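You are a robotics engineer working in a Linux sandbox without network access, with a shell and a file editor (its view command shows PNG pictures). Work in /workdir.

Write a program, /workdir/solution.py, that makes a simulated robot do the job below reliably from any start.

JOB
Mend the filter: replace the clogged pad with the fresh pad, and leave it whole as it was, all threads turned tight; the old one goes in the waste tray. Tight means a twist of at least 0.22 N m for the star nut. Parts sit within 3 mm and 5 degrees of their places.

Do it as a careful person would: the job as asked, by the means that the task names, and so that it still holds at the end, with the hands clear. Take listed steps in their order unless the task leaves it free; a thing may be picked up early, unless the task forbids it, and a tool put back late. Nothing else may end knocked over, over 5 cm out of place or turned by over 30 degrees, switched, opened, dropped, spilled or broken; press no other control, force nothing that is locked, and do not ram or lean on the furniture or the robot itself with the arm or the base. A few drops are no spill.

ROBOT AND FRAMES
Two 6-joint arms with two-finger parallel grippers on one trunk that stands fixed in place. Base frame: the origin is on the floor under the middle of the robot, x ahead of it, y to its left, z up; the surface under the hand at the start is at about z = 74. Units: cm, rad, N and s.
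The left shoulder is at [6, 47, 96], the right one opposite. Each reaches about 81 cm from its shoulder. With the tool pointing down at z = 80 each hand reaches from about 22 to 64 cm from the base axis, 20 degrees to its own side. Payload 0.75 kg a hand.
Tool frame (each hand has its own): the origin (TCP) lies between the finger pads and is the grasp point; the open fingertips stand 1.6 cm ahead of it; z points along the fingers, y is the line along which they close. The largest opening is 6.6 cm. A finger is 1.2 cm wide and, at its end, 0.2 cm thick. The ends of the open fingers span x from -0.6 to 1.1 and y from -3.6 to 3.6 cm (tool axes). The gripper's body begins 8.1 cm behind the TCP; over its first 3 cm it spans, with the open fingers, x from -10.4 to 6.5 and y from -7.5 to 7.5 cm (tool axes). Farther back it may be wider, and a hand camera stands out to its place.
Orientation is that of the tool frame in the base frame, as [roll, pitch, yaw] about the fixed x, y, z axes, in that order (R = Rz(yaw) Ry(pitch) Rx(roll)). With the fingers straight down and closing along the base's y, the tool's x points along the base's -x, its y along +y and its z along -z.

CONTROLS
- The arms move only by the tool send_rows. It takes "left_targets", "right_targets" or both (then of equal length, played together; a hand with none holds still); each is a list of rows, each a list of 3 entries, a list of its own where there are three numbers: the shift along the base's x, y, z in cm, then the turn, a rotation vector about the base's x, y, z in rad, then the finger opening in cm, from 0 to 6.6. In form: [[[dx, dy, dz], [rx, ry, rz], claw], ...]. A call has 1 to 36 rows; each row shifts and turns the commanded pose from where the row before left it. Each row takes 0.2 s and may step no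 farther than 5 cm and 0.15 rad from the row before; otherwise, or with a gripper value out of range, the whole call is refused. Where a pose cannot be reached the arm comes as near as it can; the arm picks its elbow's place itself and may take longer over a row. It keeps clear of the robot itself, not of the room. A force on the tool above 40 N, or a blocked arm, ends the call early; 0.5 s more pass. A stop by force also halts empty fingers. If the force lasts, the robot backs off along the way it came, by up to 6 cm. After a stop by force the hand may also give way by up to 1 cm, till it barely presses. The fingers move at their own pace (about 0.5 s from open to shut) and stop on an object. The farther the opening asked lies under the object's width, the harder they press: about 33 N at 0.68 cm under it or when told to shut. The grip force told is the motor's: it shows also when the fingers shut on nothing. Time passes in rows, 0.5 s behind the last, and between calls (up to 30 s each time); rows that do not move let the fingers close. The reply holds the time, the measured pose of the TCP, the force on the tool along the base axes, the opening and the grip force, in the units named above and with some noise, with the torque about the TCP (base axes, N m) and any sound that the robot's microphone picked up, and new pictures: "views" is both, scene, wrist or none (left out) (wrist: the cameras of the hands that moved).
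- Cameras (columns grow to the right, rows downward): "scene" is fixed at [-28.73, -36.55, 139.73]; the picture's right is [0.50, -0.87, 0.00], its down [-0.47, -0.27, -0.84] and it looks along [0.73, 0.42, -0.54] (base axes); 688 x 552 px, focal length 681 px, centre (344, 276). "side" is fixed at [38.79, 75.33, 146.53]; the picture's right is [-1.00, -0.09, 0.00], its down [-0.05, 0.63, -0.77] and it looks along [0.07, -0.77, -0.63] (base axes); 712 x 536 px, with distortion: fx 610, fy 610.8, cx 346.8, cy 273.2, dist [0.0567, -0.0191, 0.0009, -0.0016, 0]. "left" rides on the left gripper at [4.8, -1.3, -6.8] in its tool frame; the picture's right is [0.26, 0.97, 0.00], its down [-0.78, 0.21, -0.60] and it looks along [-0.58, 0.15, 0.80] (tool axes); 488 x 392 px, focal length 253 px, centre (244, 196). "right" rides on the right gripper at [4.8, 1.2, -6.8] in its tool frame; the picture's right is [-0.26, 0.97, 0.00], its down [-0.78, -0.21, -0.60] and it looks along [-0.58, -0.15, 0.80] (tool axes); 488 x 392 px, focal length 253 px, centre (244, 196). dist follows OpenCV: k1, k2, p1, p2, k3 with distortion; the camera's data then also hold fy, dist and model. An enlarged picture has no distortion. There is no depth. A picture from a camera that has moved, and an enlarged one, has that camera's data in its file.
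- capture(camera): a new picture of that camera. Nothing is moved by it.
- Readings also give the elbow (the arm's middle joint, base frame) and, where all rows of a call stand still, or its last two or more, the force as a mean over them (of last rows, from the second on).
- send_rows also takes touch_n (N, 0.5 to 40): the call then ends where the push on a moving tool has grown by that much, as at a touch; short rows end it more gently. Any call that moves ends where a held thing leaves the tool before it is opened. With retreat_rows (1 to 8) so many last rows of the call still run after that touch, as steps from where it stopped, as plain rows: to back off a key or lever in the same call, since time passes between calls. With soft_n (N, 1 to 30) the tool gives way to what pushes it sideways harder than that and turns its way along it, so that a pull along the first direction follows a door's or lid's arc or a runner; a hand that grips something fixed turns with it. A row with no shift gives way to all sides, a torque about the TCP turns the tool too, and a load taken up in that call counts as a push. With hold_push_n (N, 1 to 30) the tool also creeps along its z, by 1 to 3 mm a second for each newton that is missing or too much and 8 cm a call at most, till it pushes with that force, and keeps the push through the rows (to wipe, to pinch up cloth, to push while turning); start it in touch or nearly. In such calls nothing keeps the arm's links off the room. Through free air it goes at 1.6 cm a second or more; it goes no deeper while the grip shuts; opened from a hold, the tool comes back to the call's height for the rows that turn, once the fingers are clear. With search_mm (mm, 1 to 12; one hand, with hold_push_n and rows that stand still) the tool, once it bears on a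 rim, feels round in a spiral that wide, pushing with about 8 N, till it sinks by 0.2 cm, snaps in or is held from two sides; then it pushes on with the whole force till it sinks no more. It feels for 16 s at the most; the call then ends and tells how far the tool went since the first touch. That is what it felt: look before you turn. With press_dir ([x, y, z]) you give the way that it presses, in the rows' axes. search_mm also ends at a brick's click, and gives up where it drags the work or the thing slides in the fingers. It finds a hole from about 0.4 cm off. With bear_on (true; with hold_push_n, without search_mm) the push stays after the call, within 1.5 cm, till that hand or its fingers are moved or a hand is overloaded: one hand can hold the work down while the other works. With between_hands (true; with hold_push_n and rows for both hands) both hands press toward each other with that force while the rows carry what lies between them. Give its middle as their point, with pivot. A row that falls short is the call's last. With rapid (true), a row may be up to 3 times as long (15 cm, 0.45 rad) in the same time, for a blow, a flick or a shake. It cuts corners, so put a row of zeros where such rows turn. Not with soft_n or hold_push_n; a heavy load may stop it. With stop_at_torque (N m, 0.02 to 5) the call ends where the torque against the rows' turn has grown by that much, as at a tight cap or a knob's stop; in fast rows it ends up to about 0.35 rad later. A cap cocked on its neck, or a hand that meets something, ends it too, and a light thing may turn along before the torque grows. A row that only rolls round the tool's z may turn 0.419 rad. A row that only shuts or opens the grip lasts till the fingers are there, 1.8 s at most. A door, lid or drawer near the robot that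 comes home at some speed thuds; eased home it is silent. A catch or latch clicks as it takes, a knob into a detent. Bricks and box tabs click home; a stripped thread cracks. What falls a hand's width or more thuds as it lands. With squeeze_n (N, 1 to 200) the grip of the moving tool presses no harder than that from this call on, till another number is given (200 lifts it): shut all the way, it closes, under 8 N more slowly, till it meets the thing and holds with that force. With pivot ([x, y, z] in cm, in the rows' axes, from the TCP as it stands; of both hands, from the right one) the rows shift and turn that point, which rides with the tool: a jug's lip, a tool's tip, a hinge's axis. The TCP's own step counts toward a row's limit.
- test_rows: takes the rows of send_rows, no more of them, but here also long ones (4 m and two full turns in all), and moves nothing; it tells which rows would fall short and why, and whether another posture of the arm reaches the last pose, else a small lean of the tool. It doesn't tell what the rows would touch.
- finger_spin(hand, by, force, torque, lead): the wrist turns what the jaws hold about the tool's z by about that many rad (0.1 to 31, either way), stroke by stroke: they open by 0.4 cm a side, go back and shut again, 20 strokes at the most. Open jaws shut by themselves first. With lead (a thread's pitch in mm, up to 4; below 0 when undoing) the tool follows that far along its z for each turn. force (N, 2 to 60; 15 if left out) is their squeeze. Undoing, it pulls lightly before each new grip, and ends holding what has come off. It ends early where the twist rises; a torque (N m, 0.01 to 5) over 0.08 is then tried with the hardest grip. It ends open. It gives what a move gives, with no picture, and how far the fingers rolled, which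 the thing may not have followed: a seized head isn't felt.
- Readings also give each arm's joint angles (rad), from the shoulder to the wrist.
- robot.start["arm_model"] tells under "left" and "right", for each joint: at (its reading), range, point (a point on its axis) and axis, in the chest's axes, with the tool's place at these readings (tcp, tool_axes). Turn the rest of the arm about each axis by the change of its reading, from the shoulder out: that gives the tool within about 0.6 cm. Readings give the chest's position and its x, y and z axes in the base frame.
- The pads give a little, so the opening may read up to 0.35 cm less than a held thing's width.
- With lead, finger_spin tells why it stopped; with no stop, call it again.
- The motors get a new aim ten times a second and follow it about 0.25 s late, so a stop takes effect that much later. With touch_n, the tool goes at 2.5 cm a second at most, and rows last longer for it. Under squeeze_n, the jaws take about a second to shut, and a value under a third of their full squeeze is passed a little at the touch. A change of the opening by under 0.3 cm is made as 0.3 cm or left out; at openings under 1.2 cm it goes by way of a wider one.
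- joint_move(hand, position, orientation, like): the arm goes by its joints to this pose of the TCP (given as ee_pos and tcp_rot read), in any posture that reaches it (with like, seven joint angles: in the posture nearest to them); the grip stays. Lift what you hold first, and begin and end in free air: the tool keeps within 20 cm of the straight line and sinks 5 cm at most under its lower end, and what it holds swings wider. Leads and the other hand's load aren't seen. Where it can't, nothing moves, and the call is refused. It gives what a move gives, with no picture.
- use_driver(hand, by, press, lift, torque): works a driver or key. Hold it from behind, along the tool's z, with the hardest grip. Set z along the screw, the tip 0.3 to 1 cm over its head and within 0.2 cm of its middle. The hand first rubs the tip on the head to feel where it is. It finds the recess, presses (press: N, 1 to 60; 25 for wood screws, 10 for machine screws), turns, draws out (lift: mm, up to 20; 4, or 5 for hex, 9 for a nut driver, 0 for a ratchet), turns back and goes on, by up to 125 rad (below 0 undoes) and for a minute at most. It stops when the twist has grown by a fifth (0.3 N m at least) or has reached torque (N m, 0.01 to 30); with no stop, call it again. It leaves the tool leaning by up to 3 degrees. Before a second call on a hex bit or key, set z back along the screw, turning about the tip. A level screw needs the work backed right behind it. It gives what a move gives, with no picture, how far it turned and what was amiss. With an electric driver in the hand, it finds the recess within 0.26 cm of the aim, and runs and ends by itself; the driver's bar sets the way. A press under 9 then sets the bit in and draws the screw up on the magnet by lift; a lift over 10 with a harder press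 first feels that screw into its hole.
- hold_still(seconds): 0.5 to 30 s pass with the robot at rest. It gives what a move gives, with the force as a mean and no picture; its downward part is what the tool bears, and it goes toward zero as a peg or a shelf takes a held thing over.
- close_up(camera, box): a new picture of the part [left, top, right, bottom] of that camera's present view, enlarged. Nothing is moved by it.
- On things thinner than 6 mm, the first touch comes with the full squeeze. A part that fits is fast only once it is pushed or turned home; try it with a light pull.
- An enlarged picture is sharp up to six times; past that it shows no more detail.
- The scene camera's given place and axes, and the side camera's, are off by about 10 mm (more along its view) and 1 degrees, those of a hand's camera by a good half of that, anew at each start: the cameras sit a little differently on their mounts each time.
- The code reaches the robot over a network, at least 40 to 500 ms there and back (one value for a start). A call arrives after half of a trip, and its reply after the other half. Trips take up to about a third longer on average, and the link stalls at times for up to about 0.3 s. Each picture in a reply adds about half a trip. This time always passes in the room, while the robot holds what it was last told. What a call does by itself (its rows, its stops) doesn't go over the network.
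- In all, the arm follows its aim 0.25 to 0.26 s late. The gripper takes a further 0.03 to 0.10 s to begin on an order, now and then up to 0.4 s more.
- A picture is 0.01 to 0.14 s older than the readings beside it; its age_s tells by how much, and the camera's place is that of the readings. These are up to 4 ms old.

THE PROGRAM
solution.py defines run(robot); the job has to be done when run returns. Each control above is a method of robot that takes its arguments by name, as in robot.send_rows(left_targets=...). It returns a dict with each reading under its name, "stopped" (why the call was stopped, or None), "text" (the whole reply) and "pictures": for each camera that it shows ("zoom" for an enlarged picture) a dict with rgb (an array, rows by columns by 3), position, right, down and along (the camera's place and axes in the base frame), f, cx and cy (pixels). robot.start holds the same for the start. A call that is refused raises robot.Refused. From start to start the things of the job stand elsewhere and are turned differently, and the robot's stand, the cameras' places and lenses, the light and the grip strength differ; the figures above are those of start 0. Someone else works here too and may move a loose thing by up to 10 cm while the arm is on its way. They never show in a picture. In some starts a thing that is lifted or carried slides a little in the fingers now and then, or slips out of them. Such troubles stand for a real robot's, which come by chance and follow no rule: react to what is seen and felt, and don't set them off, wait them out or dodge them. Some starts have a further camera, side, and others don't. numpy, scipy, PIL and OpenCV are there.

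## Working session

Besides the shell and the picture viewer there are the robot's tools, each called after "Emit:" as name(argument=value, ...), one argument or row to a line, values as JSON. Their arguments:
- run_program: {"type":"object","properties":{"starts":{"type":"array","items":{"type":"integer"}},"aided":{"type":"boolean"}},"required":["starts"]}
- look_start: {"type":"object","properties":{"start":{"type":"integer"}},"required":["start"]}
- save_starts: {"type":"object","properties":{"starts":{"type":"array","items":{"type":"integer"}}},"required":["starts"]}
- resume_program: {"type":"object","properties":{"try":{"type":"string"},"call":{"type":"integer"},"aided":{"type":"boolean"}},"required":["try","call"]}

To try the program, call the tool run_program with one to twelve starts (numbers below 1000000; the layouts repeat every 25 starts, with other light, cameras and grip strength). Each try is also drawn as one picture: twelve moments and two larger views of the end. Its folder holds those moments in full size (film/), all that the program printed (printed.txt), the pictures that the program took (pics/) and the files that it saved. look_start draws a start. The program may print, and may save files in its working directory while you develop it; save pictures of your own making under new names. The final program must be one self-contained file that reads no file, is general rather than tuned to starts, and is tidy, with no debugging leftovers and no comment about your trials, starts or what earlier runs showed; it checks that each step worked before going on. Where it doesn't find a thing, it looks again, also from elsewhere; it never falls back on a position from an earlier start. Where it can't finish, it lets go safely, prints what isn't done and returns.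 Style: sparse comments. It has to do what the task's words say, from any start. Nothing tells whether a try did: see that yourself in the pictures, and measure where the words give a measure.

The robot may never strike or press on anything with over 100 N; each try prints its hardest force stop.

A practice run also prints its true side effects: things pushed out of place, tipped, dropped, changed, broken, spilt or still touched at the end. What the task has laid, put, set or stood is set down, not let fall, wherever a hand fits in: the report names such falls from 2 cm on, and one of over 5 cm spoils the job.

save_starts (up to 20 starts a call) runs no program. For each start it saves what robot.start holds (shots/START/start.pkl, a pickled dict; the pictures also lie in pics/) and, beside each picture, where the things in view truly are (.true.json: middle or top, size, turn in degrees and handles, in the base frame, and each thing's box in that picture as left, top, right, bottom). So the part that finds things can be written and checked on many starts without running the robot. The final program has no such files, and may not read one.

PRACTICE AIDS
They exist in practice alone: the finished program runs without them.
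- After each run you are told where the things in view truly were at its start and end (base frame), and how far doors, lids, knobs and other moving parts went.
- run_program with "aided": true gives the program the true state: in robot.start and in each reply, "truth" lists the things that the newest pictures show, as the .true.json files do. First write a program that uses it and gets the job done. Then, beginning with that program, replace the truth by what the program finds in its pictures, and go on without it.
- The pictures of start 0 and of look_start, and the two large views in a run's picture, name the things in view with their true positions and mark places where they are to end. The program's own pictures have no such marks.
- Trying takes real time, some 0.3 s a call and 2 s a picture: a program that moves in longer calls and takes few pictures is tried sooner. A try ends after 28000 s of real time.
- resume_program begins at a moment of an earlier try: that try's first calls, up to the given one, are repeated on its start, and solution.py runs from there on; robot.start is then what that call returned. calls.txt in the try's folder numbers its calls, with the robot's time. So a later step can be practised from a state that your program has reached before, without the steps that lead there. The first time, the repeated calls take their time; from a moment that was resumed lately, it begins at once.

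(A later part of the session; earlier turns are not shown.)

```bash
cd /workdir; sed -n 1,560p solution.py
```

```text
"""Replace the clogged pad of a plate filter.

The hand cameras find every part by fitting its edges; each arm calibrates itself on what it sees.
Lengths are in cm, poses are 4x4 matrices, and a part's origin is the middle of its underside.
"""
from collections import Counter
from contextlib import suppress
from dataclasses import dataclass, field, replace
from functools import cached_property
from itertools import combinations

import cv2
import numpy as np
from scipy.optimize import least_squares
from scipy.spatial.transform import Rotation

TABLE = 74.0
OPEN = 6.6
TIP = 1.6
UP = np.array([0.0, 0.0, 1.0])
DEG = np.pi / 180


class Mishap(Exception):
    """A move that went wrong and can be tried again."""


class Trouble(Exception):
    """A step that could not be done."""


# ---------------------------------------------------------------- geometry

def turn(v):
    return cv2.Rodrigues(np.array(v, float))[0]


def turn_vector(R):
    return Rotation.from_matrix(R).as_rotvec()


def pose(R=np.eye(3), p=(0, 0, 0)):
    T = np.eye(4)
    T[:3, :3], T[:3, 3] = R, p
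    return T


def shift(x=0.0, y=0.0, z=0.0):
    return pose(p=(x, y, z))


def spin(x=0.0, y=0.0, z=0.0):
    return pose(turn((x, y, z)))


def upright(x, y, yaw, z=TABLE):
    return shift(x, y, z) @ spin(z=yaw)


def inv(T):
    return pose(T[:3, :3].T, -T[:3, :3].T @ T[:3, 3])


def apply(T, points):
    return np.asarray(points, float) @ T[:3, :3].T + T[:3, 3]


def nudge(T, step):
    """T turned by step[:3] and shifted by step[3:], in its own axes."""
    return T @ pose(turn(step[:3]), step[3:])


def step_between(A, B):
    D = inv(A) @ B
    return np.r_[turn_vector(D[:3, :3]), D[:3, 3]]


def yaw_of(T):
    return np.arctan2(T[1, 0], T[0, 0])


def tilt_of(T):
    return np.arccos(np.clip(T[2, 2], -1, 1))


def levelled(T, height=0.0):
    """T set upright about the point at this height on its axis."""
    x, y, z = apply(T, (0, 0, height))
    return upright(x, y, yaw_of(T), z - height)


def wrap(angle, period=2 * np.pi):
    return (angle + period / 2) % period - period / 2


def heading(yaw):
    return np.array([np.cos(yaw), np.sin(yaw)])


def norm(v):
    return np.linalg.norm(v, axis=-1)


def apart(A, B):
    return norm(A[:2, 3] - B[:2, 3])


DOWN = spin(x=np.pi)
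REVERSED = spin(z=np.pi)


# ---------------------------------------------------------------- shapes

def box(length, width, low, high, x=0.0, y=0.0):
    return np.array([[x - length / 2, y - width / 2, low], [x + length / 2, y + width / 2, high]])


def corners(b):
    return np.array([[x, y, z] for x in b[:, 0] for y in b[:, 1] for z in b[:, 2]])


def line(a, b, step=0.5):
    a, b = np.array(a, float), np.array(b, float)
    n = max(int(norm(b - a) / step), 1)
    return np.c_[a + np.outer((np.arange(n) + 0.5) / n, b - a), np.tile((b - a) / norm(b - a), (n, 1))]


def loop(points, step=0.5):
    return np.vstack([line(a, b, step) for a, b in zip(points, np.roll(points, -1, 0))])


def rectangle(length, width, z):
    return loop(np.array([[1, 1, 1], [-1, 1, 1], [-1, -1, 1], [1, -1, 1]]) * [length / 2, width / 2, z])


def box_edges(b):
    c = corners(b)
    return np.vstack([line(c[i], c[i + k]) for k in (1, 2, 4) for i in range(8) if not i & k])


def ring(x, z, radius, n=16):
    c, s = heading(np.arange(n) * 2 * np.pi / n)
    return np.c_[x + radius * c, radius * s, z + 0 * c, -s, c, 0 * c]


def lathe(profile, x=0.0, n=24):
    """Points on an upright body of (height, radius, depth of six lobes) rings."""
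    angles = np.arange(n) * 2 * np.pi / n
    return np.vstack([np.c_[(heading(angles) * (radius + lobes * np.cos(6 * angles))).T + (x, 0), [z] * n]
                      for z, radius, lobes in profile])


def silhouette(points, eye):
    rays = points - eye
    along, *across = np.linalg.svd(rays.mean(0)[None])[2]
    flat = rays @ np.transpose(across) / (rays @ along)[:, None]
    return loop(points[cv2.convexHull(flat.astype(np.float32) * 1000, returnPoints=False)[:, 0]], 0.3)


@dataclass
class Shape:
    """Edge points with their directions, boxes that hide them, and convex bodies that show as outlines."""
    edges: list
    solids: list = field(default_factory=list)
    bodies: list = field(default_factory=list)

    def seen_from(self, eye):
        edges = self.edges + [silhouette(body, eye) for body in self.bodies]
        edges = np.vstack(edges)
        points = edges[:, :3]
        rays = eye - points + 1e-9
        free = np.ones(len(points), bool)
        for b in self.solids:
            t0, t1 = (b[0] + 0.02 - points) / rays, (b[1] - 0.02 - points) / rays
            enter, leave = np.minimum(t0, t1).max(1), np.maximum(t0, t1).min(1)
            free &= ~((enter < leave) & (leave > 0) & (enter < 1))
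        return points[free], edges[free, 3:]


# ---------------------------------------------------------------- pictures

class View:
    """A picture, the pose of its camera and a mask of the pixels that show the room."""

    def __init__(self, picture, camera=None):
        self.rgb = picture['rgb']
        self.f, self.centre = picture['f'], np.array([picture['cx'], picture['cy']]) - 0.5
        axes = np.array([picture['right'], picture['down'], picture['along']]).T
        self.camera = pose(Rotation.from_matrix(axes).as_matrix(), picture['position']) if camera is None else camera
        self.log = cv2.GaussianBlur(np.log(self.rgb.astype(np.float32) + 20), (0, 0), 0.7)
        self.clear = np.zeros(self.rgb.shape[:2], np.uint8)
        self.clear[2:-2, 2:-2] = 1

    def pixels(self, points):
        p = apply(inv(self.camera), points)
        return self.f * p[..., :2] / np.maximum(p[..., 2:], 0.3) + self.centre

    def on_plane(self, pixel, z):
        ray = self.camera[:3, :3] @ np.r_[(pixel - self.centre) / self.f, 1]
        return self.camera[:3, 3] + ray * (z - self.camera[2, 3]) / min(ray[2], -1e-3)

    def cover(self, points, margin=3):
        hull = cv2.convexHull(np.clip(self.pixels(points), -2e4, 2e4).astype(np.int32))
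        cv2.fillConvexPoly(self.clear, hull, 0)
        cv2.polylines(self.clear, [hull], True, 0, 2 * margin)

    def sample(self, image, pixels):
        flat = pixels.astype(np.float32).reshape(len(pixels), -1, 2)
        return cv2.remap(image, flat, None, cv2.INTER_LINEAR).reshape(*pixels.shape[:-1], -1)

    def shows(self, pixels):
        return self.sample(self.clear, pixels)[..., 0] > 0

    @cached_property
    def white(self):
        greys = self.log[::4, ::4].reshape(-1, 3)
        greys = greys[np.ptp(greys, axis=1) < max(0.28, np.percentile(np.ptp(greys, axis=1), 40))]
        greys = greys[np.argsort(greys.sum(1))]
        return np.median(greys[len(greys) * 11 // 20:len(greys) * 9 // 10], 0)

    def tints(self, points):
        """Brightness, red over green and blue over green at those of these points that show."""
        pixels = self.pixels(points)
        r, g, b = (self.sample(self.log, pixels)[self.shows(pixels)] - self.white).T
        return np.c_[(r + g + b) / 3, r - g, b - g]


@dataclass
class Fit:
    """Of the edges, a share lies in view; quality is how well those match, support grows with their length."""
    pose: np.ndarray = None
    share: float = 0.0
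    quality: float = 0.0
    support: float = 0.0
    information: np.ndarray = None


def edge_peaks(view, shape, T, spread):
    """Edges in the picture across each visible model edge, and how a step of T moves the model edge."""
    points, along = shape.seen_from(apply(inv(T), view.camera[:3, 3]))
    pixels = view.pixels(apply(T, points))
    keep = view.shows(pixels)
    if keep.sum() < 12:
        return None
    points, along, pixels = points[keep], along[keep], pixels[keep]
    tangent = view.pixels(apply(T, points + 0.01 * along)) - pixels
    tangent /= norm(tangent)[:, None] + 1e-12
    normal = tangent[:, ::-1] * (1, -1)
    J = np.stack([((view.pixels(apply(nudge(T, s), points)) - pixels) * normal).sum(1) / 1e-4
                  for s in np.eye(6) * 1e-4], 1)
    reach = int(np.clip(3 * norm(J * spread).max(), 4, 70))
    offsets = np.arange(-reach - 0.5, reach + 0.6, 0.5)
    across = pixels[:, None] + offsets[None, :, None] * normal[:, None]
    profile = np.mean([view.sample(view.log, across + k * tangent[:, None]) for k in (-2, 0, 2)], 0)
    slope = norm(profile[:, 2:] - profile[:, :-2]) * view.shows(across[:, 1:-1])
    before, here, after = slope[:, :-2], slope[:, 1:-1], slope[:, 2:]
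    strength = (here > before) * (here >= after) * (before * after > 0) * here ** 2 / (here ** 2 + 0.06 ** 2)
    place = offsets[2:-2] + 0.25 * (before - after) / np.minimum(before - 2 * here + after, -1e-6)
    best = np.argsort(-strength, 1)[:, :8]
    weight = 1 / np.exp(-(norm(pixels[:, None] - pixels) / 4) ** 2).sum(1)
    return J, np.take_along_axis(place, best, 1), np.take_along_axis(strength, best, 1), weight, [keep.mean()]


def settle_edges(peaks, steps, widths, home, spread):
    """Pulls each trial step onto the nearest edges; returns the best, its quality and its information."""
    J, place, strength, weight, _ = peaks
    prior = np.diag(1 / spread ** 2)
    for width in widths:
        miss = place[None] - (steps @ J.T)[..., None]
        pull = strength / (1 + (miss / width) ** 2) ** 2
        nearest = pull.argmax(2)[..., None]
        miss, pull = (np.take_along_axis(a, nearest, 2)[..., 0] for a in (miss, pull))
        weighted = J.T * (pull * weight)[:, None] * (0.8 / width ** 2)
        information = weighted @ J
        gradient = weighted @ miss[..., None] + ((home - steps) @ prior)[..., None]
        steps = steps + np.linalg.solve(information + prior, gradient)[..., 0]
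    best = np.argmax(0.4 * pull @ weight - 0.5 * (((steps - home) / spread) ** 2).sum(1))
    return steps[best], pull[best] @ weight / weight.sum(), information[best]


def fit(views, shape, guess, spread, trials=120):
    """The pose near guess whose edges match the pictures; spread is (degrees x3, cm x3) in the part's axes."""
    spread = np.array(spread, float) * [DEG, DEG, DEG, 1, 1, 1]
    rng = np.random.default_rng(0)
    T = guess
    for scale, count, widths in ((1, trials, (8, 6, 4, 3, 2, 2, 1.5)), (0.3, trials // 3, (3, 2, 2, 1.5, 1.5)),
                                 (0, 1, (1.5, 1.2, 1.2, 1.2))):
        peaks = filter(None, (edge_peaks(view, shape, T, spread * scale) for view in views))
        peaks = [np.concatenate(column) for column in zip(*peaks)]
        if not peaks:
            return Fit(guess)
        steps = rng.normal(size=(count, 6)) * spread * scale
        steps[0] = 0
        step, quality, information = settle_edges(peaks, steps, widths, step_between(T, guess), spread)
        T = nudge(T, step)
    weight, shares = peaks[3:]
    return Fit(T, shares.max(), quality, weight.sum() * (quality - 0.3), information)


def rectangles(view, length, width, centre, span, tilt=np.eye(4)):
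    """(score, pose) of the rectangles of this size and tilt that the picture's edges suggest round a point."""
    cell = max(0.25, span / 300)
    n, along, across = int(span / cell), round(length / cell / 2), round(width / cell / 2)
    lens = np.array([[view.f, 0, view.centre[0]], [0, view.f, view.centre[1]], [0, 0, 1]])
    peaks = []
    for yaw in np.arange(0, 180, 4) * DEG:
        origin = shift(*centre) @ spin(z=yaw) @ tilt @ shift(-span / 2, -span / 2)
        H = lens @ (inv(view.camera) @ origin)[:3, [0, 1, 3]] * [cell, cell, 1]
        flat, clear = (cv2.warpPerspective(image, H, (n, n), flags=cv2.WARP_INVERSE_MAP | cv2.INTER_LINEAR)
                       for image in (view.log, view.clear))
        clear = cv2.erode(clear, np.ones((3, 3)))
        gx, gy = (cv2.transform(cv2.Sobel(flat, -1, k, 1 - k) ** 2, np.ones((1, 3))) for k in (1, 0))
        lean = (gy - gx) / (gx + gy + 0.05) * clear
        long, short = (cv2.dilate(cv2.blur(sign * lean + np.float32(0.25) * (clear == 0), size), np.ones((2, 2)))
                       for sign, size in ((1, (2 * along - 1, 1)), (-1, (1, 2 * across - 1))))
        sides = np.array([np.roll(long, k * across, 0) for k in (-1, 1)]
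                         + [np.roll(short, k * along, 1) for k in (-1, 1)])
        score = (sides[:2].mean(0) + sides.mean(0) + sides.min(0)) / 3
        for row, column in np.argwhere((score == cv2.dilate(score, np.ones((9, 9)))) & (score > 0.3)):
            if along < min(row, column) and max(row, column) < n - along:
                peaks.append((score[row, column], origin @ shift((column - 0.5) * cell, (row - 0.5) * cell)))
    return peaks


def distinct(peaks, count):
    """The best poses among these (score, pose) pairs, without near repeats."""
    kept = []
    for _, T in sorted(peaks, key=lambda peak: -peak[0])[:3000]:
        if all(norm(T[:3, 3] - K[:3, 3]) > 1.2 or np.abs(np.diag(T[:3, :3].T @ K[:3, :3])).min() < 0.97 for K in kept):
            kept.append(T)
            if len(kept) == count:
                break
    return kept


def red_spots(view, z, width):
    """Middles, at height z, of the red patches that are about this wide there."""
    r, g, b = cv2.split(cv2.GaussianBlur(view.rgb.astype(np.float32), (0, 0), 0.8) + 2)
    red = (r > 1.7 * g) & (r > 1.7 * b) & (r > 45) & (g < 1.5 * b + 8) & (b < 1.3 * g + 6)
    spots = []
    for outline in cv2.findContours(red.astype(np.uint8), cv2.RETR_EXTERNAL, cv2.CHAIN_APPROX_NONE)[0]:
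        middle, radius = cv2.minEnclosingCircle(outline)
        point = view.on_plane(np.array(middle), z)
        if 0.55 < 2 * radius * apply(inv(view.camera), point)[2] / view.f / width < 1.7:
            spots.append(point)
    return spots


def red_bodies(views, width):
    """Points in space where the red patches of two pictures agree."""
    rays = [(view.camera[:3, 3], spot) for view in views for spot in red_spots(view, TABLE + 5, width)]
    found = []
    for (eye, spot), (other_eye, other_spot) in combinations(rays, 2):
        if norm(eye - other_eye) > 3:
            (s, t), *_ = np.linalg.lstsq(np.c_[spot - eye, other_eye - other_spot], other_eye - eye, rcond=None)
            a, b = eye + s * (spot - eye), other_eye + t * (other_spot - other_eye)
            if norm(a - b) < 0.7 and TABLE < a[2] < TABLE + 15:
                found.append((-norm(a - b), shift(*(a + b) / 2)))
    return distinct(found, 5)

# ---------------------------------------------------------------- arms

JOINTS = [0, 1, 3, 4, 5, 6]
FRICTION = np.array([4.5, 12.0, 8.0, 2.5, 2.0, 5.0]) / 1000
SAG = np.array([0.0, -17.0, -12.0, 0.0, 2.0, 0.0]) / 1000
REACH = 60.2
CRUISE = TABLE + 16.0
FINGER_X = 0.3
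FINGER = ((0.5, 1.65, 0.0, 0.25), (1.9, -3.0, 0.15, 2.4), (2.3, -4.5, 0.2, 3.0), (2.3, -6.0, 0.2, 3.0))
FINGER_CORNER = (0.8, 0.0, 1.5)


class Arm:
    """One arm. Poses are true ones: the joint readings corrected by the calibrated offsets."""

    def __init__(self, robot, hand):
        self.robot, self.hand = robot, hand
        model, chest = robot.start['arm_model'][hand], np.array(robot.start['chest position'])
        self.home = np.array(model['at'])[JOINTS]
        self.points = np.array(model['point'])[JOINTS] + chest
        self.axes = np.array(model['axis'])[JOINTS]
        self.axes /= norm(self.axes)[:, None]
        self.rest = pose(Rotation.from_matrix(np.array(model['tool_axes']).T).as_matrix(), model['tcp'] + chest)
        self.shoulder = self.points[1]
        self.wrist = apply(inv(self.rest), self.points[4])
        self.offsets, self.mount_error = np.zeros(6), np.zeros(6)
        self.sightings, self.finger_marks, self.calibrated = [], [], False
        self.claw, self.load, self.held, self.held_gap = OPEN, None, None, None
        self.take(robot.start)
        self.mount = inv(self.read) @ View(robot.start['pictures'][hand]).camera
        self.command, self.goal, self.slack, self.bias = self.read, None, np.zeros(6), SAG
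        self.reset_command()

    def forward(self, q, jacobian=False):
        T, axes, points = np.eye(4), [], []
        for axis, point, angle in zip(self.axes, self.points, q - self.home):
            axes.append(T[:3, :3] @ axis)
            points.append(apply(T, point))
            R = turn(axis * angle)
            T = T @ pose(R, point - R @ point)
        T = T @ self.rest
        if not jacobian:
            return T
        return T, np.hstack([np.cross(axes, T[:3, 3] - points), axes]).T

    def inverse(self, goal, q):
        for _ in range(60):
            T, J = self.forward(q, True)
            miss = np.r_[goal[:3, 3] - T[:3, 3], turn_vector(goal[:3, :3] @ T[:3, :3].T)]
            if np.abs(miss).max() < 1e-4:
                break
            dq = np.linalg.solve(J.T @ J + 1e-4 * np.eye(6), J.T @ miss)
            q = q + dq * min(1, 0.3 / np.abs(dq).max())
            q[2] = max(q[2], 0.24)
        return q

    def take(self, reply):
        self.reply = reply
        self.read = pose(Rotation.from_euler('xyz', reply[self.hand + '_tcp_rot']).as_matrix(),
                         reply[self.hand + '_ee_pos'])
        self.q = self.inverse(self.read, np.array(reply[self.hand + '_joint angles'])[JOINTS])
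        self.gap = reply[self.hand + '_finger_gap']

    @property
    def tool(self):
        return self.forward(self.q + self.offsets)

    def stretch(self, T):
        """From shoulder to wrist; a low wrist counts for more, as the shoulder nears its end stop."""
        way = apply(T, self.wrist) - self.shoulder
        return max(norm(way), norm(way) / np.cos(max(10 * DEG - np.arcsin(way[2] / norm(way)), 0)) - 0.4)

    def bend(self, T):
        """About the wrist's downward bend at T; near zero the forearm swings round."""
        way = apply(T, self.wrist) - self.shoulder
        forearm = np.arcsin(way[2] / norm(way)) - np.arccos(min(norm(way) / REACH, 1))
        return forearm - np.arctan2(T[2, 2], T[:2, 2] @ way[:2] / norm(way[:2]))

    def leaned(self, T, reach=REACH, pivot=None):
        """T leaned about its TCP, or a pivot, by as little as brings it within reach."""
        axis = np.cross(T[:3, 3] - self.shoulder, UP)
        about = pose(p=T[:3, 3] if pivot is None else pivot)
        for angle in np.arange(0, 45, 0.5) * DEG:
            leaning = about @ spin(*axis / norm(axis) * angle) @ inv(about) @ T
            if self.stretch(leaning) <= reach:
                break
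        return leaning

    def bearing(self, T):
        """The direction from T back to the shoulder."""
        x, y = self.shoulder[:2] - T[:2, 3]
        return np.arctan2(y, x)

    def twist(self, T):
        """About the wrist's angle at T, clockwise from above."""
        return wrap(self.bearing(T) - yaw_of(T))

    def over(self, point, twist=0.0):
        T = pose(p=point)
        return T @ spin(z=self.bearing(T) - twist) @ DOWN

    # -- motion

    def reset_command(self):
        """Gives the arm a known command, as rows are relative and a stop changes it. For free air only."""
        command = self.forward(self.q + SAG)
        angles = Rotation.from_matrix(command[:3, :3]).as_euler('xyz')
        try:
            self.take(self.robot.joint_move(hand=self.hand, position=command[:3, 3].tolist(), orientation=angles.tolist(),
                                            like=self.reply[self.hand + '_joint angles']))
        except self.robot.Refused:
            return
        self.command, self.goal, self.slack, self.bias = command, None, np.zeros(6), SAG

    def targets(self, rows):
        befores = [self.command] + [T for T, _ in rows]
        return {self.hand + '_targets': [[(T[:3, 3] - before[:3, 3]).tolist(),
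                                          turn_vector(T[:3, :3] @ before[:3, :3].T).tolist(), float(claw)]
                                         for before, (T, claw) in zip(befores, rows)]}

    def send(self, rows, **options):
        """Plays (command pose, claw) rows; returns whether they all ran."""
        self.goal = None
        for first in range(0, len(rows), 36):
            batch = rows[first:first + 36]
            self.take(self.robot.send_rows(**self.targets(batch), **options))
            self.command, self.claw = batch[-1]
            halted = self.reply['stopped'] or 'out of reach' in self.reply['text']
            if halted:
                self.command, self.slack = self.read, np.zeros(6)
            if self.load and not self.holds():
                raise Mishap(f'the {self.load.name} slipped out of the fingers')
            if halted:
                return False
        return True

    def rows_to(self, goals, speed, claw):
        """Rows along straight lines through goals, with each joint's friction added in its direction of travel."""
        rows, q, T, last = [], self.q + self.offsets, self.tool, self.command
        for goal in goals:
            change = goal[:3, 3] - T[:3, 3]
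            tilt = np.cross(T[:3, 2], goal[:3, 2])
            tilt *= np.arcsin(min(norm(tilt), 1)) / max(norm(tilt), 1e-9)
            roll = turn_vector((turn(tilt) @ T[:3, :3]).T @ goal[:3, :3])[2]
            wanted = self.twist(goal) - self.twist(T) + wrap(self.bearing(T) - self.bearing(goal))
            roll = wanted + wrap(roll - wanted)
            n = int(max(norm(change) / speed, (abs(roll) + norm(tilt)) / 0.12)) + 1
            for t in np.arange(1, n + 1) / n:
                between = pose(turn(tilt * t) @ T[:3, :3] @ turn(UP * roll * t), T[:3, 3] + change * t)
                before, q = q, self.inverse(self.leaned(between, REACH + 0.25), q)
                self.slack = np.clip(self.slack + (q - before) / 0.001, -1, 1)
                aim = self.forward(q - self.offsets + self.bias + FRICTION * self.slack)
                jump = step_between(last, aim)
                parts = int(max(norm(jump[:3]) / 0.145, norm(jump[3:]) / 4.8)) + 1
                rows += [(nudge(last, jump * k / parts), claw) for k in range(1, parts + 1)]
                last = aim
            rows += rows[-1:] * 2
            T = goal
        return rows

    def move(self, *goals, speed=3.0, claw=None):
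        if not self.send(self.rows_to(goals, speed, self.claw if claw is None else claw)):
            raise Mishap(f'the {self.hand} arm was stopped')
        self.goal = goals[-1]

    def route(self, goal):
        """The way to goal over everything on the table."""
        return [shift(z=CRUISE - T[2, 3]) @ T for T in (self.tool, goal) if T[2, 3] < CRUISE] + [goal]

    def travel(self, goal, claw=None):
        self.move(*self.route(goal), claw=claw)

    def reaches(self, goal):
        """Asks the robot whether it can go to goal, once the other arm is out of the way."""
        slack = self.slack
        rows = self.rows_to(self.route(goal), 4.5, OPEN)
        self.slack = slack
        answer = self.robot.test_rows(**self.targets(rows[::-4][::-1]))['text']
        return 'short' not in answer or 'other arm' in answer

    def rise(self, height, speed=2.0):
        self.move(shift(z=height) @ self.tool, speed=speed)

    def retreat(self, height):
        """Goes up to this height, nearer to the shoulder where straight up is out of reach."""
        for back in (0, 2, 4):
            goal = shift(*back * heading(self.bearing(self.tool)), max(height - self.tool[2, 3], 0.5)) @ self.tool
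            if self.send(self.rows_to([goal], 2.0, self.claw)):
                break
        self.reset_command()

    def miss(self, goal):
        return goal[:3, 3] - self.tool[:3, 3], norm(step_between(self.tool, goal)[:3])

    def settle(self, goal, sideways, below, above, tries):
        """Corrects a pose in free air until the readings agree with it; its height may be off by below or above."""
        for _ in range(tries):
            error, angle = self.miss(goal)
            height_ok = -above < error[2] < below
            if norm(error[:2]) < sideways and height_ok and angle < 8 * DEG * sideways:
```

```bash
cd /workdir; sed -n 560,1050p solution.py
```

```text
            if norm(error[:2]) < sideways and height_ok and angle < 8 * DEG * sideways:
                break
            if self.goal is not None:
                lag = self.inverse(self.goal, self.q + self.offsets) - self.q - self.offsets
                self.bias = np.clip(self.bias + 0.6 * np.clip(lag, -0.02, 0.02), SAG - 0.04, SAG + 0.04)
            self.move(shift(z=-np.clip(error[2] + 0.04, -above / 2, below)) @ goal if height_ok else goal)

    def holds(self):
        return self.claw == 0 and self.gap > self.held_gap - 0.6

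    def fingers(self, claw):
        self.send([(self.command, claw)] * 2)

    def relax(self):
        """Takes the strain off a hand that something holds in place."""
        self.slack = np.zeros(6)
        self.send([(self.forward(self.q + self.bias), self.claw)])

    def roll(self, angle, rise=0.0, step=0.4, **options):
        n = int(abs(angle) / step) + 1
        return self.send([(shift(z=rise * k / n) @ self.command @ spin(z=angle * k / n), self.claw)
                          for k in range(1, n + 1)], **options)

    # -- camera

    def camera_at(self, q, offsets, mount_error):
        return self.forward(q + offsets) @ nudge(self.mount, mount_error)

    def look(self, window=None):
        if window is None:
            picture = self.robot.capture(camera=self.hand)['pictures'][self.hand]
        else:
            picture = self.robot.close_up(camera=self.hand, box=window)['pictures']['zoom']
        view = View(picture)
        view.q = self.inverse(view.camera @ inv(self.mount), self.q)
        view.camera = self.camera_at(view.q, self.offsets, self.mount_error)
        view.tool = self.forward(view.q + self.offsets)
        for side in (-1, 1):
            for pair in zip(FINGER, FINGER[1:]):
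                view.cover(apply(view.tool, [(FINGER_X + k * half, side * (self.gap / 2 + y), z)
                                             for half, z, *ys in pair for y in ys for k in (-1, 1)]))
        return view

    def mark_fingers(self):
        """Notes where the open fingertips' corners appear."""
        view = self.look([114, 60, 374, 268])
        grey = view.log.mean(2)
        for side in (-1, 1):
            corner = np.array(FINGER_CORNER) + (0, side * self.gap / 2, 0)
            expected = view.pixels(apply(view.tool, corner))
            low = np.maximum(expected - 70, 0).astype(int)
            patch = grey[low[1]:low[1] + 140, low[0]:low[0] + 140]
            dark, bright = np.percentile(patch, (4, 70))
            count, labels, stats, _ = cv2.connectedComponentsWithStats((patch < (dark + bright) / 2).astype(np.uint8))
            if bright - dark < 0.6 or count < 2:
                continue
            pixels = np.argwhere(labels == 1 + stats[1:, 4].argmax())[:, ::-1] + low
            outward = view.pixels(apply(view.tool, corner + (0.6, -side * 0.3, 0.6))) - expected
            found = pixels[np.argsort(pixels @ outward)[-3:]].mean(0)
            if norm(found - expected) < 60:
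                self.finger_marks.append((corner, (found - view.centre) / view.f))

    def calibrate(self, landmark):
        """Solves joint offsets, camera mount and the pose of the upright landmark from its sightings."""
        x = np.r_[self.offsets, self.mount_error, 0.0, landmark[:2, 3], yaw_of(landmark)]
        spread = np.r_[np.array([1, 1, 1.2, 2, 1.5, 5, 0.5, 0.5, 0.5]) * DEG, 0.4, 0.4, 0.4, 0.15]

        def residuals(x):
            out = [x[:13] / spread / 2]
            for q, seen, root in self.sightings:
                there = self.camera_at(q, x[:6], x[6:12]) @ seen
                out.append(root @ step_between(there, upright(*x[13:], TABLE + x[12])) / 2)
            for corner, ray in self.finger_marks:
                p = apply(inv(nudge(self.mount, x[6:12])), corner)
                out.append((p[:2] / p[2] - ray) / 0.006)
            return np.concatenate(out)

        for loss in ('soft_l1', 'cauchy'):
            x = least_squares(residuals, x, loss=loss, x_scale='jac', max_nfev=12).x
        self.offsets, self.mount_error = x[:6], x[6:12]
        misfits = norm(residuals(x)[13:13 + 6 * len(self.sightings)].reshape(-1, 6))
        return upright(*x[13:], TABLE + x[12]), misfits

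    def note(self, view, found):
        floor = np.diag(np.array([0.15 * DEG] * 3 + [0.04] * 3) ** 2)
        covariance = np.linalg.inv(found.information + np.eye(6) * 1e-2) + floor
        root = np.linalg.cholesky(np.linalg.inv(covariance)).T
        self.sightings.append((view.q, inv(view.camera) @ found.pose, root))


# ---------------------------------------------------------------- parts

LENGTH = 12.4
STUDS, STUD_TOP = (-4.8, 4.8), 11.5
NUT_SEAT, THREAD, PITCH = 9.5, 0.8, 0.125
PEDESTAL = box(LENGTH, 5.0, 1.0, 3.5)
KNOB = ((0.8, 1.58, 0), (0.97, 1.72, 0.07), (2.02, 1.72, 0.07), (2.2, 1.58, 0))
HUB = ((0, 0.9, 0), (0.8, 0.9, 0))
KNOB_MIDDLE = 1.5
BARB = ((2.0, 0.42, 0), (3.45, 0.42, 0), (3.6, 0.35, 0))
STEEL, GREY, BLACK = (-1.1, 1.0, 0, 0), (-0.9, -0.05, -0.03, 0.03), (-2.0, -0.6, -0.02, 0.02)
RED, GREEN, BLUE = (-1.6, 0, 0.8, -0.05), (-1.3, 0, -0.55, -0.37), (-1.3, 0, -0.38, 0.5)
YELLOW, PURPLE = (-1.1, 0.1, 0.15, -0.95), (-1.5, -0.2, 0.33, 0.2)
STAND = box(30, 200, 0, TABLE + 9.6, x=3.5)


@dataclass(eq=False)
class Part:
    """Its tint is the least and most brightness, red over green and blue over green.

    Its grips are (awkwardness, tool pose in the part's frame) pairs.
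    """
    name: str
    size: tuple
    tint: tuple
    shape: Shape
    seat: np.ndarray = None
    grips: list = None
    pose: np.ndarray = None

    @property
    def solid(self):
        return box(*self.size[:2], 0, self.size[2])

    @property
    def round(self):
        return self.size[0] == self.size[1]

    @property
    def hull(self):
        return np.vstack(self.shape.bodies) if self.round else corners(self.solid)

    def lowest(self, T):
        return apply(T, self.hull)[:, 2].min()

    def matches(self, view, T):
        """Whether the picture allows the part's colour at T."""
        if self.round:
            points = ring(0, KNOB_MIDDLE, 1.1)[:, :3]
        else:
            points = np.array([(x, y, 1) for x in (-0.46, -0.34, 0.34, 0.46) for y in (-0.3, -0.17, 0.17, 0.3)]) * self.size
        tints = view.tints(apply(T, points))
        if self.tint is None or len(tints) < 3:
            return True
        tint, (low, high, *colour) = np.median(tints, 0), self.tint
        return low < tint[0] < high and norm(tint[1:] - colour) < 0.12 + 0.5 * norm(colour)

    def fit(self, views, guess, spread, trials=120):
        """The best fit near guess; it has no quality if the colour is wrong."""
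        if self.round:
            spread = (spread[0], spread[0], 7, spread[3], spread[3], spread[5])
        found = max((fit(views, self.shape, guess @ spin(z=phase * DEG), spread, trials)
                     for phase in ((0, 20, -20) if self.round else (0,))), key=lambda f: f.quality)
        return found if np.mean([self.matches(view, found.pose) for view in views]) > 0.5 else Fit(guess, found.share)

    def turns(self):
        """The turns that leave it looking the same."""
        count = 6 if self.round else 2
        return [spin(z=2 * np.pi * k / count) for k in range(count)]

    def turned_like(self, T, model):
        return min((T @ R for R in self.turns()), key=lambda P: abs(wrap(yaw_of(P) - yaw_of(model))))


class Tray(Part):
    def matches(self, view, T):
        """Unlike print on paper, the tray has nothing in it that is as bright as the table."""
        inside = np.vstack([rectangle(*self.size)[:, :3] * (k, k - 0.08, 1) for k in (0.88, 0.7, 0.4)])
        bright = view.tints(apply(T, inside))[:, 0] > self.tint[1]
        return bright.sum() <= 0.05 * len(bright) and super().matches(view, T)


def fingertips(x, z, lean=0.0):
    """The tool's pose with the fingertips at this point."""
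    return shift(x, 0, z) @ spin(y=lean) @ DOWN @ shift(-FINGER_X, 0, -TIP)


def plate(name, width, thickness, height, tint, window=False, barb=False):
    solid = box(LENGTH, width, 0, thickness)
    shape = Shape([box_edges(solid)] + [ring(x, thickness, 0.53, 12) for x in STUDS], [solid])
    if window:
        shape.edges.append(rectangle(7.4, 4.0, thickness))
    if barb:
        shape.bodies.append(lathe(BARB, n=12))
    holds = [(x, lean) for x in (1.8, 3.6) for lean in (0, 0.15, 0.3, 0.45, -0.15)] + [(-3.6, -0.15), (-3.6, -0.4)]
    tips = 0.2 * thickness + 0.12 * (width < 5.5)  # a narrow plate lies on a wider one
    grips = [(0.15 * abs(x) + abs(lean) + (x < 0), fingertips(x, tips + 0.5 * abs(lean), lean)) for x, lean in holds]
    return Part(name, (LENGTH, width, thickness), tint, shape, shift(z=height), grips)


def star_nut(x):
    solids = [box(*size, 0.8, 2.2) for size in ((3.1, 1.4), (2.4, 2.4), (1.4, 3.1))] + [box(1.25, 1.25, 0, 0.9)]
    shape = Shape([ring(0, z, 0.44, 20) for z in (0, 2.2)] + [ring(0, 0, 0.9)], solids, [lathe(KNOB, n=36), lathe(HUB)])
    grips = [(0, fingertips(0, 0.9)), (1, spin(z=30 * DEG) @ fingertips(0, 0.9)), (4, fingertips(0, 1.0, -0.5))]
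    return Part('star nut', (3.6, 3.6, 2.2), RED, shape, shift(x, 0, NUT_SEAT), grips)


def waste_tray():
    rims = [line(np.multiply(a, (side, side, 1)), np.multiply(b, (side, side, 1)))
            for side in (-1, 1) for wall in (0, 0.3)
            for a, b in (((-8, 5.5 - wall, 2.8), (8, 5.5 - wall, 2.8)), ((9 - wall, -4.5, 2.8), (9 - wall, 4.5, 2.8)))]
    return Tray('waste tray', (18, 11, 2.8), GREY, Shape(rims))


def stud_shape(low, solids, studs=STUDS):
    return Shape([ring(x, STUD_TOP, 0.32, 16) for x in studs], solids,
                 [lathe(((low, 0.4, 0), (STUD_TOP - 0.08, 0.4, 0)), x, 16) for x in studs])


def filter_shape(stack):
    """The foot with these parts on it."""
    solids = [box(20, 12, 0, 1.0), PEDESTAL] + [apply(part.seat, part.solid) for part in stack if not part.round]
    shape = stud_shape(solids[-1][1, 2], solids)
    shape.edges += [box_edges(solid) for solid in solids]
    for nut in (part for part in stack if part.round):
        shape.edges.append(ring(nut.seat[0, 3], NUT_SEAT + 2.2, 0.44))
        solids.append(apply(nut.seat, box(3.2, 3.2, 0.5, 2.19)))
    return shape


def distance_to(points, T, solid):
    local = apply(inv(T), points)
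    return norm(local - np.clip(local, *solid)).min()



# ---------------------------------------------------------------- seeing

GOOD_FIT, FAIR_FIT = 0.63, 0.45
EASY_REACH = 58.5
TILTS = ([spin(x=angle * DEG) for angle in (-30, -15, 15, 30)]
         + [spin(y=angle * DEG) for angle in (-40, -24, -12, 12, 24, 40)])
SLIDES = [spin(y=angle * DEG) @ shift(x, 0, z) for angle in (-25, 0, 25) for x in (-2.5, 0, 2.5) for z in (0, 1)]
NUT_RESTS = [spin(), spin(y=np.pi)] + [spin(z=yaw * DEG) @ spin(y=tilt * DEG)
                                       for tilt in (47, 90) for yaw in range(0, 360, 30)]


class Bench:
    """What is known of the things on the table, and the looking that keeps it true."""

    def __init__(self, robot):
        self.robot = robot
        self.arms = [Arm(robot, 'left'), Arm(robot, 'right')]
        self.clogged = plate('clogged pad', 5.8, 0.9, 3.5, PURPLE)
        self.fresh = plate('fresh pad', 5.8, 0.9, 3.5, GREEN, window=True)
        self.plates = [plate('collector plate', 5.0, 1.4, 4.4, BLACK),
                       plate('feed plate', 5.8, 1.4, 5.8, BLUE),
                       plate('coarse pad', 5.0, 0.9, 7.2, YELLOW, window=True),
                       plate('head plate', 5.8, 1.4, 8.1, STEEL, barb=True)]
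        self.nuts = [star_nut(x) for x in STUDS]
        self.wanted = [self.fresh, *self.plates, *self.nuts]
        self.foot, self.tray = Part('filter', (20, 12, 1.0), None, None), waste_tray()
        self.things = [self.foot, self.tray, self.clogged, *self.wanted]
        self.lost, self.tight, self.main = [self.foot, self.fresh, self.tray], [], None
        self.restack([self.clogged, *self.plates, *self.nuts])

    def restack(self, stack):
        self.stack = sorted(stack, key=lambda part: (part.seat[2, 3], part.seat[0, 3]))
        self.tight = [nut for nut in self.tight if nut in stack]
        self.foot.shape = filter_shape(self.stack)

    def unstack(self, part):
        self.restack([other for other in self.stack if other is not part])

    def lose(self, part):
        """Marks a part as to be looked for, and returns the mishap to raise."""
        self.lost = [part] + [other for other in self.lost if other is not part]
        return Mishap(f'the {part.name} is not where it should be')

    def lying(self):
        """The things at known places, without those on the studs."""
        return [thing for thing in self.things if thing not in self.stack + self.lost + [arm.load for arm in self.arms]]

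    def off_seat(self, part):
        return (inv(self.foot.pose @ part.seat) @ part.pose)[:3, 3]

    def nearest(self, T):
        return min(self.arms, key=lambda arm: norm(arm.shoulder - T[:3, 3]) - 4 * (arm is self.main))

    def nut_stretch(self, arm):
        return max(arm.stretch(self.foot.pose @ nut.seat @ shift(z=4.5) @ DOWN) for nut in self.nuts)

    def use(self, arm):
        """Sends the other arm out of the way."""
        for other in self.arms:
            rest = other.over((28, 0.9 * other.shoulder[1], CRUISE + 8))
            if other is not arm and apart(other.tool, rest) > 3:
                other.travel(rest)

    def look_at(self, arm, point, height, twist=0.0):
        self.use(arm)
        goal = arm.over(point + UP * height, twist) @ shift(0.36 * (height + 6.8) - 4.8)
        try:
            arm.travel(arm.leaned(goal, EASY_REACH, point), claw=OPEN)
        except Mishap:
            if arm.reply['stopped']:
                raise
            arm.reset_command()
        return arm.look()

    def rest(self, part, T):
        part.pose = levelled(T, STUD_TOP if part is self.foot else part.size[2]) if tilt_of(T) < 3 * DEG else T

    def sight(self, view, part, spread):
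        """Refines a resting part's pose from a picture."""
        found = part.fit([view], part.pose, spread)
        if found.quality < FAIR_FIT:
            wide = part.fit([view], part.pose, np.multiply(spread, 2.5), 400)
            if wide.quality > FAIR_FIT + 0.1:
                found = wide
            elif found.quality < FAIR_FIT - 0.07 or apart(found.pose, wide.pose) > 0.2:
                raise self.lose(part)
        self.rest(part, found.pose)

    def sight_load(self, arm, into=None):
        """Measures how the load sits in the fingers, and checks that what it goes into is still in place."""
        part, view = arm.load, arm.look()
        found = part.fit([view], view.tool @ arm.held, (1.5, 3, 1.5, 0.25, 0.1, 0.2))
        for enough, slides in ((GOOD_FIT, [shift()]), (FAIR_FIT + 0.1, SLIDES)):
            if found.quality < enough:
                wide = max((part.fit([view], view.tool @ slide @ arm.held, (6, 12, 3, 1.0, 0.15, 0.6), 400)
                            for slide in slides), key=lambda f: f.quality)
                found = wide if wide.quality > found.quality + 0.03 else found
        if found.quality < FAIR_FIT - 0.05:
            raise Mishap(f'the {part.name} does not sit in the fingers as it should')
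        arm.held = inv(view.tool) @ found.pose
        view.cover(apply(found.pose, part.hull))
        if into:
            found = fit([view], into.shape, into.pose, (0.5, 0.5, 2, 0.4, 0.4, 0.2))
            if found.share > 0.1 and found.quality < FAIR_FIT - 0.15:
                raise self.lose(into)
        return view

    def refine_studs(self, view, studs, spread):
        found = fit([view], stud_shape(NUT_SEAT, self.foot.shape.solids, studs), self.foot.pose, spread)
        if found.quality > FAIR_FIT - 0.1:
            self.rest(self.foot, found.pose)

    def sight_studs(self):
        """Measures the studs from where the hand holds a plate over them, and checks the topmost plate."""
        arm = self.main
        self.use(arm)
        tool = min((self.foot.pose @ R @ shift(1.5, 0, STUD_TOP + 3.5) @ DOWN for R in self.foot.turns()),
                   key=lambda T: abs(arm.twist(T)))
        arm.travel(arm.leaned(tool, EASY_REACH + 1), claw=OPEN)
        view = arm.look()
        self.sight(view, self.foot, (0.5, 0.5, 2, 0.4, 0.4, 0.2))
        if not any(part.round for part in self.stack):
            self.refine_studs(view, STUDS, (0.2, 0.2, 0.7, 0.1, 0.1, 0.08))
            for part in self.stack[-1:]:
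                part.pose = self.foot.pose @ part.seat
                self.sight(view, part, (1, 1, 1, 0.15, 0.15, 0.3))
                if abs(self.off_seat(part)[2]) > 0.4:
                    raise self.lose(part)

    def other_nuts(self, part):
        return [self.foot.pose @ nut.seat if nut in self.stack else nut.pose
                for nut in self.nuts if nut is not part and nut not in self.lost]

    def may_lie(self, part, T):
        """The tray has much the outline of the filter's foot, but cannot be in its place."""
        return 10 < T[0, 3] < 67 and abs(T[1, 3]) < 66 and (part is not self.tray or apart(T, self.foot.pose) > 10)

    def guesses(self, view, part, centre, span):
        """Poses at which a picture may show the part flat on the table, the likeliest first."""
        if part.round:
            others = [view.on_plane(view.pixels(apply(T, UP * KNOB_MIDDLE)), TABLE + KNOB_MIDDLE)
                      for T in self.other_nuts(part)]
            found = [upright(*spot[:2], 0) for spot in red_spots(view, TABLE + KNOB_MIDDLE, 3.6)
                     if all(norm(spot - other) > 2.5 for other in others)]
        else:
            tops = distinct(rectangles(view, *part.size[:2], (*centre, TABLE + part.size[2]), span), 30)
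            found = [T for T in (shift(z=-part.size[2]) @ top for top in tops) if part.matches(view, T)]
        if part is self.foot:
            spots = red_spots(view, TABLE + NUT_SEAT + KNOB_MIDDLE, 3.6)
            found[:0] = [upright(*(a + b)[:2] / 2, np.arctan2(*(a - b)[1::-1]))
                         for a, b in combinations(spots, 2) if 8.3 < norm(a - b) < 11]
        return [T for T in found if self.may_lie(part, T)]

    def fallen_guesses(self, views, part, centre):
        """Lists of poses at which a fallen part may lie, the likelier ones first."""
        if part.round:
            for body in sorted(red_bodies(views, 3.6), key=lambda T: norm(T[:2, 3] - centre)):
                if all(norm(body[:3, 3] - apply(T, UP * KNOB_MIDDLE)) > 2 for T in self.other_nuts(part)):
                    yield [body @ rest @ shift(z=-KNOB_MIDDLE) for rest in NUT_RESTS]
            return
        if norm(self.foot.pose[:2, 3] - centre) < 8:
            yield [self.foot.pose @ T for T in (part.seat, shift(z=NUT_SEAT), shift(z=STUD_TOP),
                                                *(shift(z=STUD_TOP - 1) @ spin(y=k * DEG) for k in (-12, 12)))]
        for tilts in ([spin()], TILTS):
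            peaks = [(score, top @ shift(z=-part.size[2])) for view in views for tilt in tilts
                     for z in np.arange(-12 * np.sin(tilt_of(tilt)), 13, 1.5) + TABLE + part.size[2]
                     for score, top in rectangles(view, *part.size[:2], (*centre, z), 40, tilt)]
            peaks = [(score, T) for score, T in peaks
                     if -0.8 < part.lowest(T) - TABLE < (STUD_TOP + 1 if apart(T, self.foot.pose) < 6 else 3)]
            yield [T for T in distinct(peaks, 80) if sum(part.matches(view, T) for view in views) > 1][:14]

    def best_fit(self, views, part, guesses, spread, trials=200):
        fits = [part.fit(views, T if part.pose is None else part.turned_like(T, part.pose), spread, trials)
                for T in guesses]
        return max((f for f in fits if f.quality > FAIR_FIT + 0.05 and f.share > 0.45 and self.may_lie(part, f.pose)),
                   key=lambda f: f.support, default=Fit())

    def spot(self, arm, part, place, again=True):
        """Looks for a part on and around a place; returns whether it is there."""
        view = self.look_at(arm, apply(place, (0, 0, 7 if part is self.foot else 0)), 17)
        spread = (1.5, 1.5, 3, 0.5, 0.5, 0.3) if arm.calibrated else (3, 3, 5, 0.8, 0.8, 1)
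        found = near = part.fit([view], place, spread, 200)
        if near.quality < GOOD_FIT or part in self.lost or not arm.calibrated:
            found = self.best_fit([view], part, [place] + self.guesses(view, part, place[:2, 3], 52)[:6], spread)
            unmoved = part.pose is not None and apart(near.pose, part.pose) < 0.7 and arm.calibrated
            if found.pose is None and unmoved and near.quality > FAIR_FIT - 0.05:
                found = near
        if found.pose is None:
            return False
        self.rest(part, found.pose)
        if again and apart(place, found.pose) > 4:
            return self.spot(arm, part, part.pose, False)
        if not arm.calibrated and part is not self.tray:
            return self.calibrate(arm, part)
        return True

    def survey(self, arm, part, place, again=True):
        """Looks from three sides for a part that may have fallen; returns whether it is there."""
        self.prepare(arm)
        centre, found = place[:2, 3], Fit()
        point = np.r_[centre, TABLE + (7 if apart(place, self.foot.pose) < 8 else 1)]
        views = [self.look_at(arm, point, 17, twist) for twist in (0, 1.6, -1.6)]
        for guesses in self.fallen_guesses(views, part, centre):
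            found = max(found, self.best_fit(views, part, guesses, (6, 6, 5, 0.6, 0.6, 0.7)), key=lambda f: f.support)
            if found.quality > GOOD_FIT:
                break
        if found.pose is None:
            return False
        self.rest(part, found.pose)
        if again and apart(place, found.pose) > 6:
            return self.survey(arm, part, part.pose, False)
        off = self.off_seat(part)
        if norm(off[:2]) < 0.6 and abs(off[2]) < 0.4 + THREAD * part.round and tilt_of(part.pose) < 10 * DEG:
            self.restack(self.stack + [part])
        return True

    def likely_places(self, part):
        if part.pose is not None:
            yield upright(*part.pose[:2, 3], yaw_of(part.pose))
        self.use(None)
        yield from self.guesses(View(self.robot.capture(camera='scene')['pictures']['scene']), part, (42, 0), 110)[:2]
        middle = -12 if part.pose is None else part.pose[1, 3]
        for y in sorted((-52, -36, -20, -6, 6, 20, 36, 52), key=lambda y: abs(y - middle)):
            view = self.look_at(self.nearest(shift(y=y)), np.array([40, y, TABLE]), 30, -np.sign(y) * 0.6)
            yield from self.guesses(view, part, (40, y), 80)[:2]

    def find(self, part):
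        fallen = part.seat is not None and part.pose is not None
        if fallen and apart(part.pose, self.foot.pose) < 15:
            self.unstack(part)
            self.locate(self.main, self.foot)
        search = self.survey if fallen else self.spot
        if not any(search(self.nearest(place), part, place) for place in self.likely_places(part)):
            raise Trouble(f'the {part.name} is nowhere to be seen')
        self.lost.remove(part)
        self.main = self.main or min(self.arms, key=self.nut_stretch)

    def locate(self, arm, part):
        """Takes a fresh look at a part, with the arm that is to handle it."""
        if part in self.stack:
            self.locate(arm, self.foot)
            part.pose = self.foot.pose @ part.seat
            return
        if part.round or part is self.tray or self.is_astray(part):
            self.prepare(arm)
        if not self.spot(arm, part, part.pose):
            raise self.lose(part)

    def is_astray(self, part):
        return tilt_of(part.pose) > 10 * DEG or part.lowest(part.pose) > TABLE + 0.7

    def prepare(self, arm):
        """Calibrates an arm on the nearest flat thing, unless that has been done."""
        if not arm.calibrated:
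            flat = [thing for thing in self.lying() if not (thing.round or thing is self.tray or self.is_astray(thing))]
            self.locate(arm, min(flat + [self.foot], key=lambda thing: norm(thing.pose[:3, 3] - arm.shoulder)))

    def calibrate(self, arm, part):
        """Calibrates an arm on six views of a part; returns whether they agree."""
        arm.sightings, arm.finger_marks, misfits = [], [], []
        top = STUD_TOP if part is self.foot else part.size[2]
        for twist, height in ((0, 17), (1.5, 18), (-1.5, 18), (-0.6, 11), (0.7, 11), (2.6, 12)):
            view = self.look_at(arm, apply(part.pose, (0, 0, top - 2)), height, twist)
            spread = (2, 2, 3, 0.8, 0.8, 0.6) if len(arm.sightings) < 3 else (1, 1, 1, 0.4, 0.4, 0.3)
            found = part.fit([view], part.pose, spread, 400)
```

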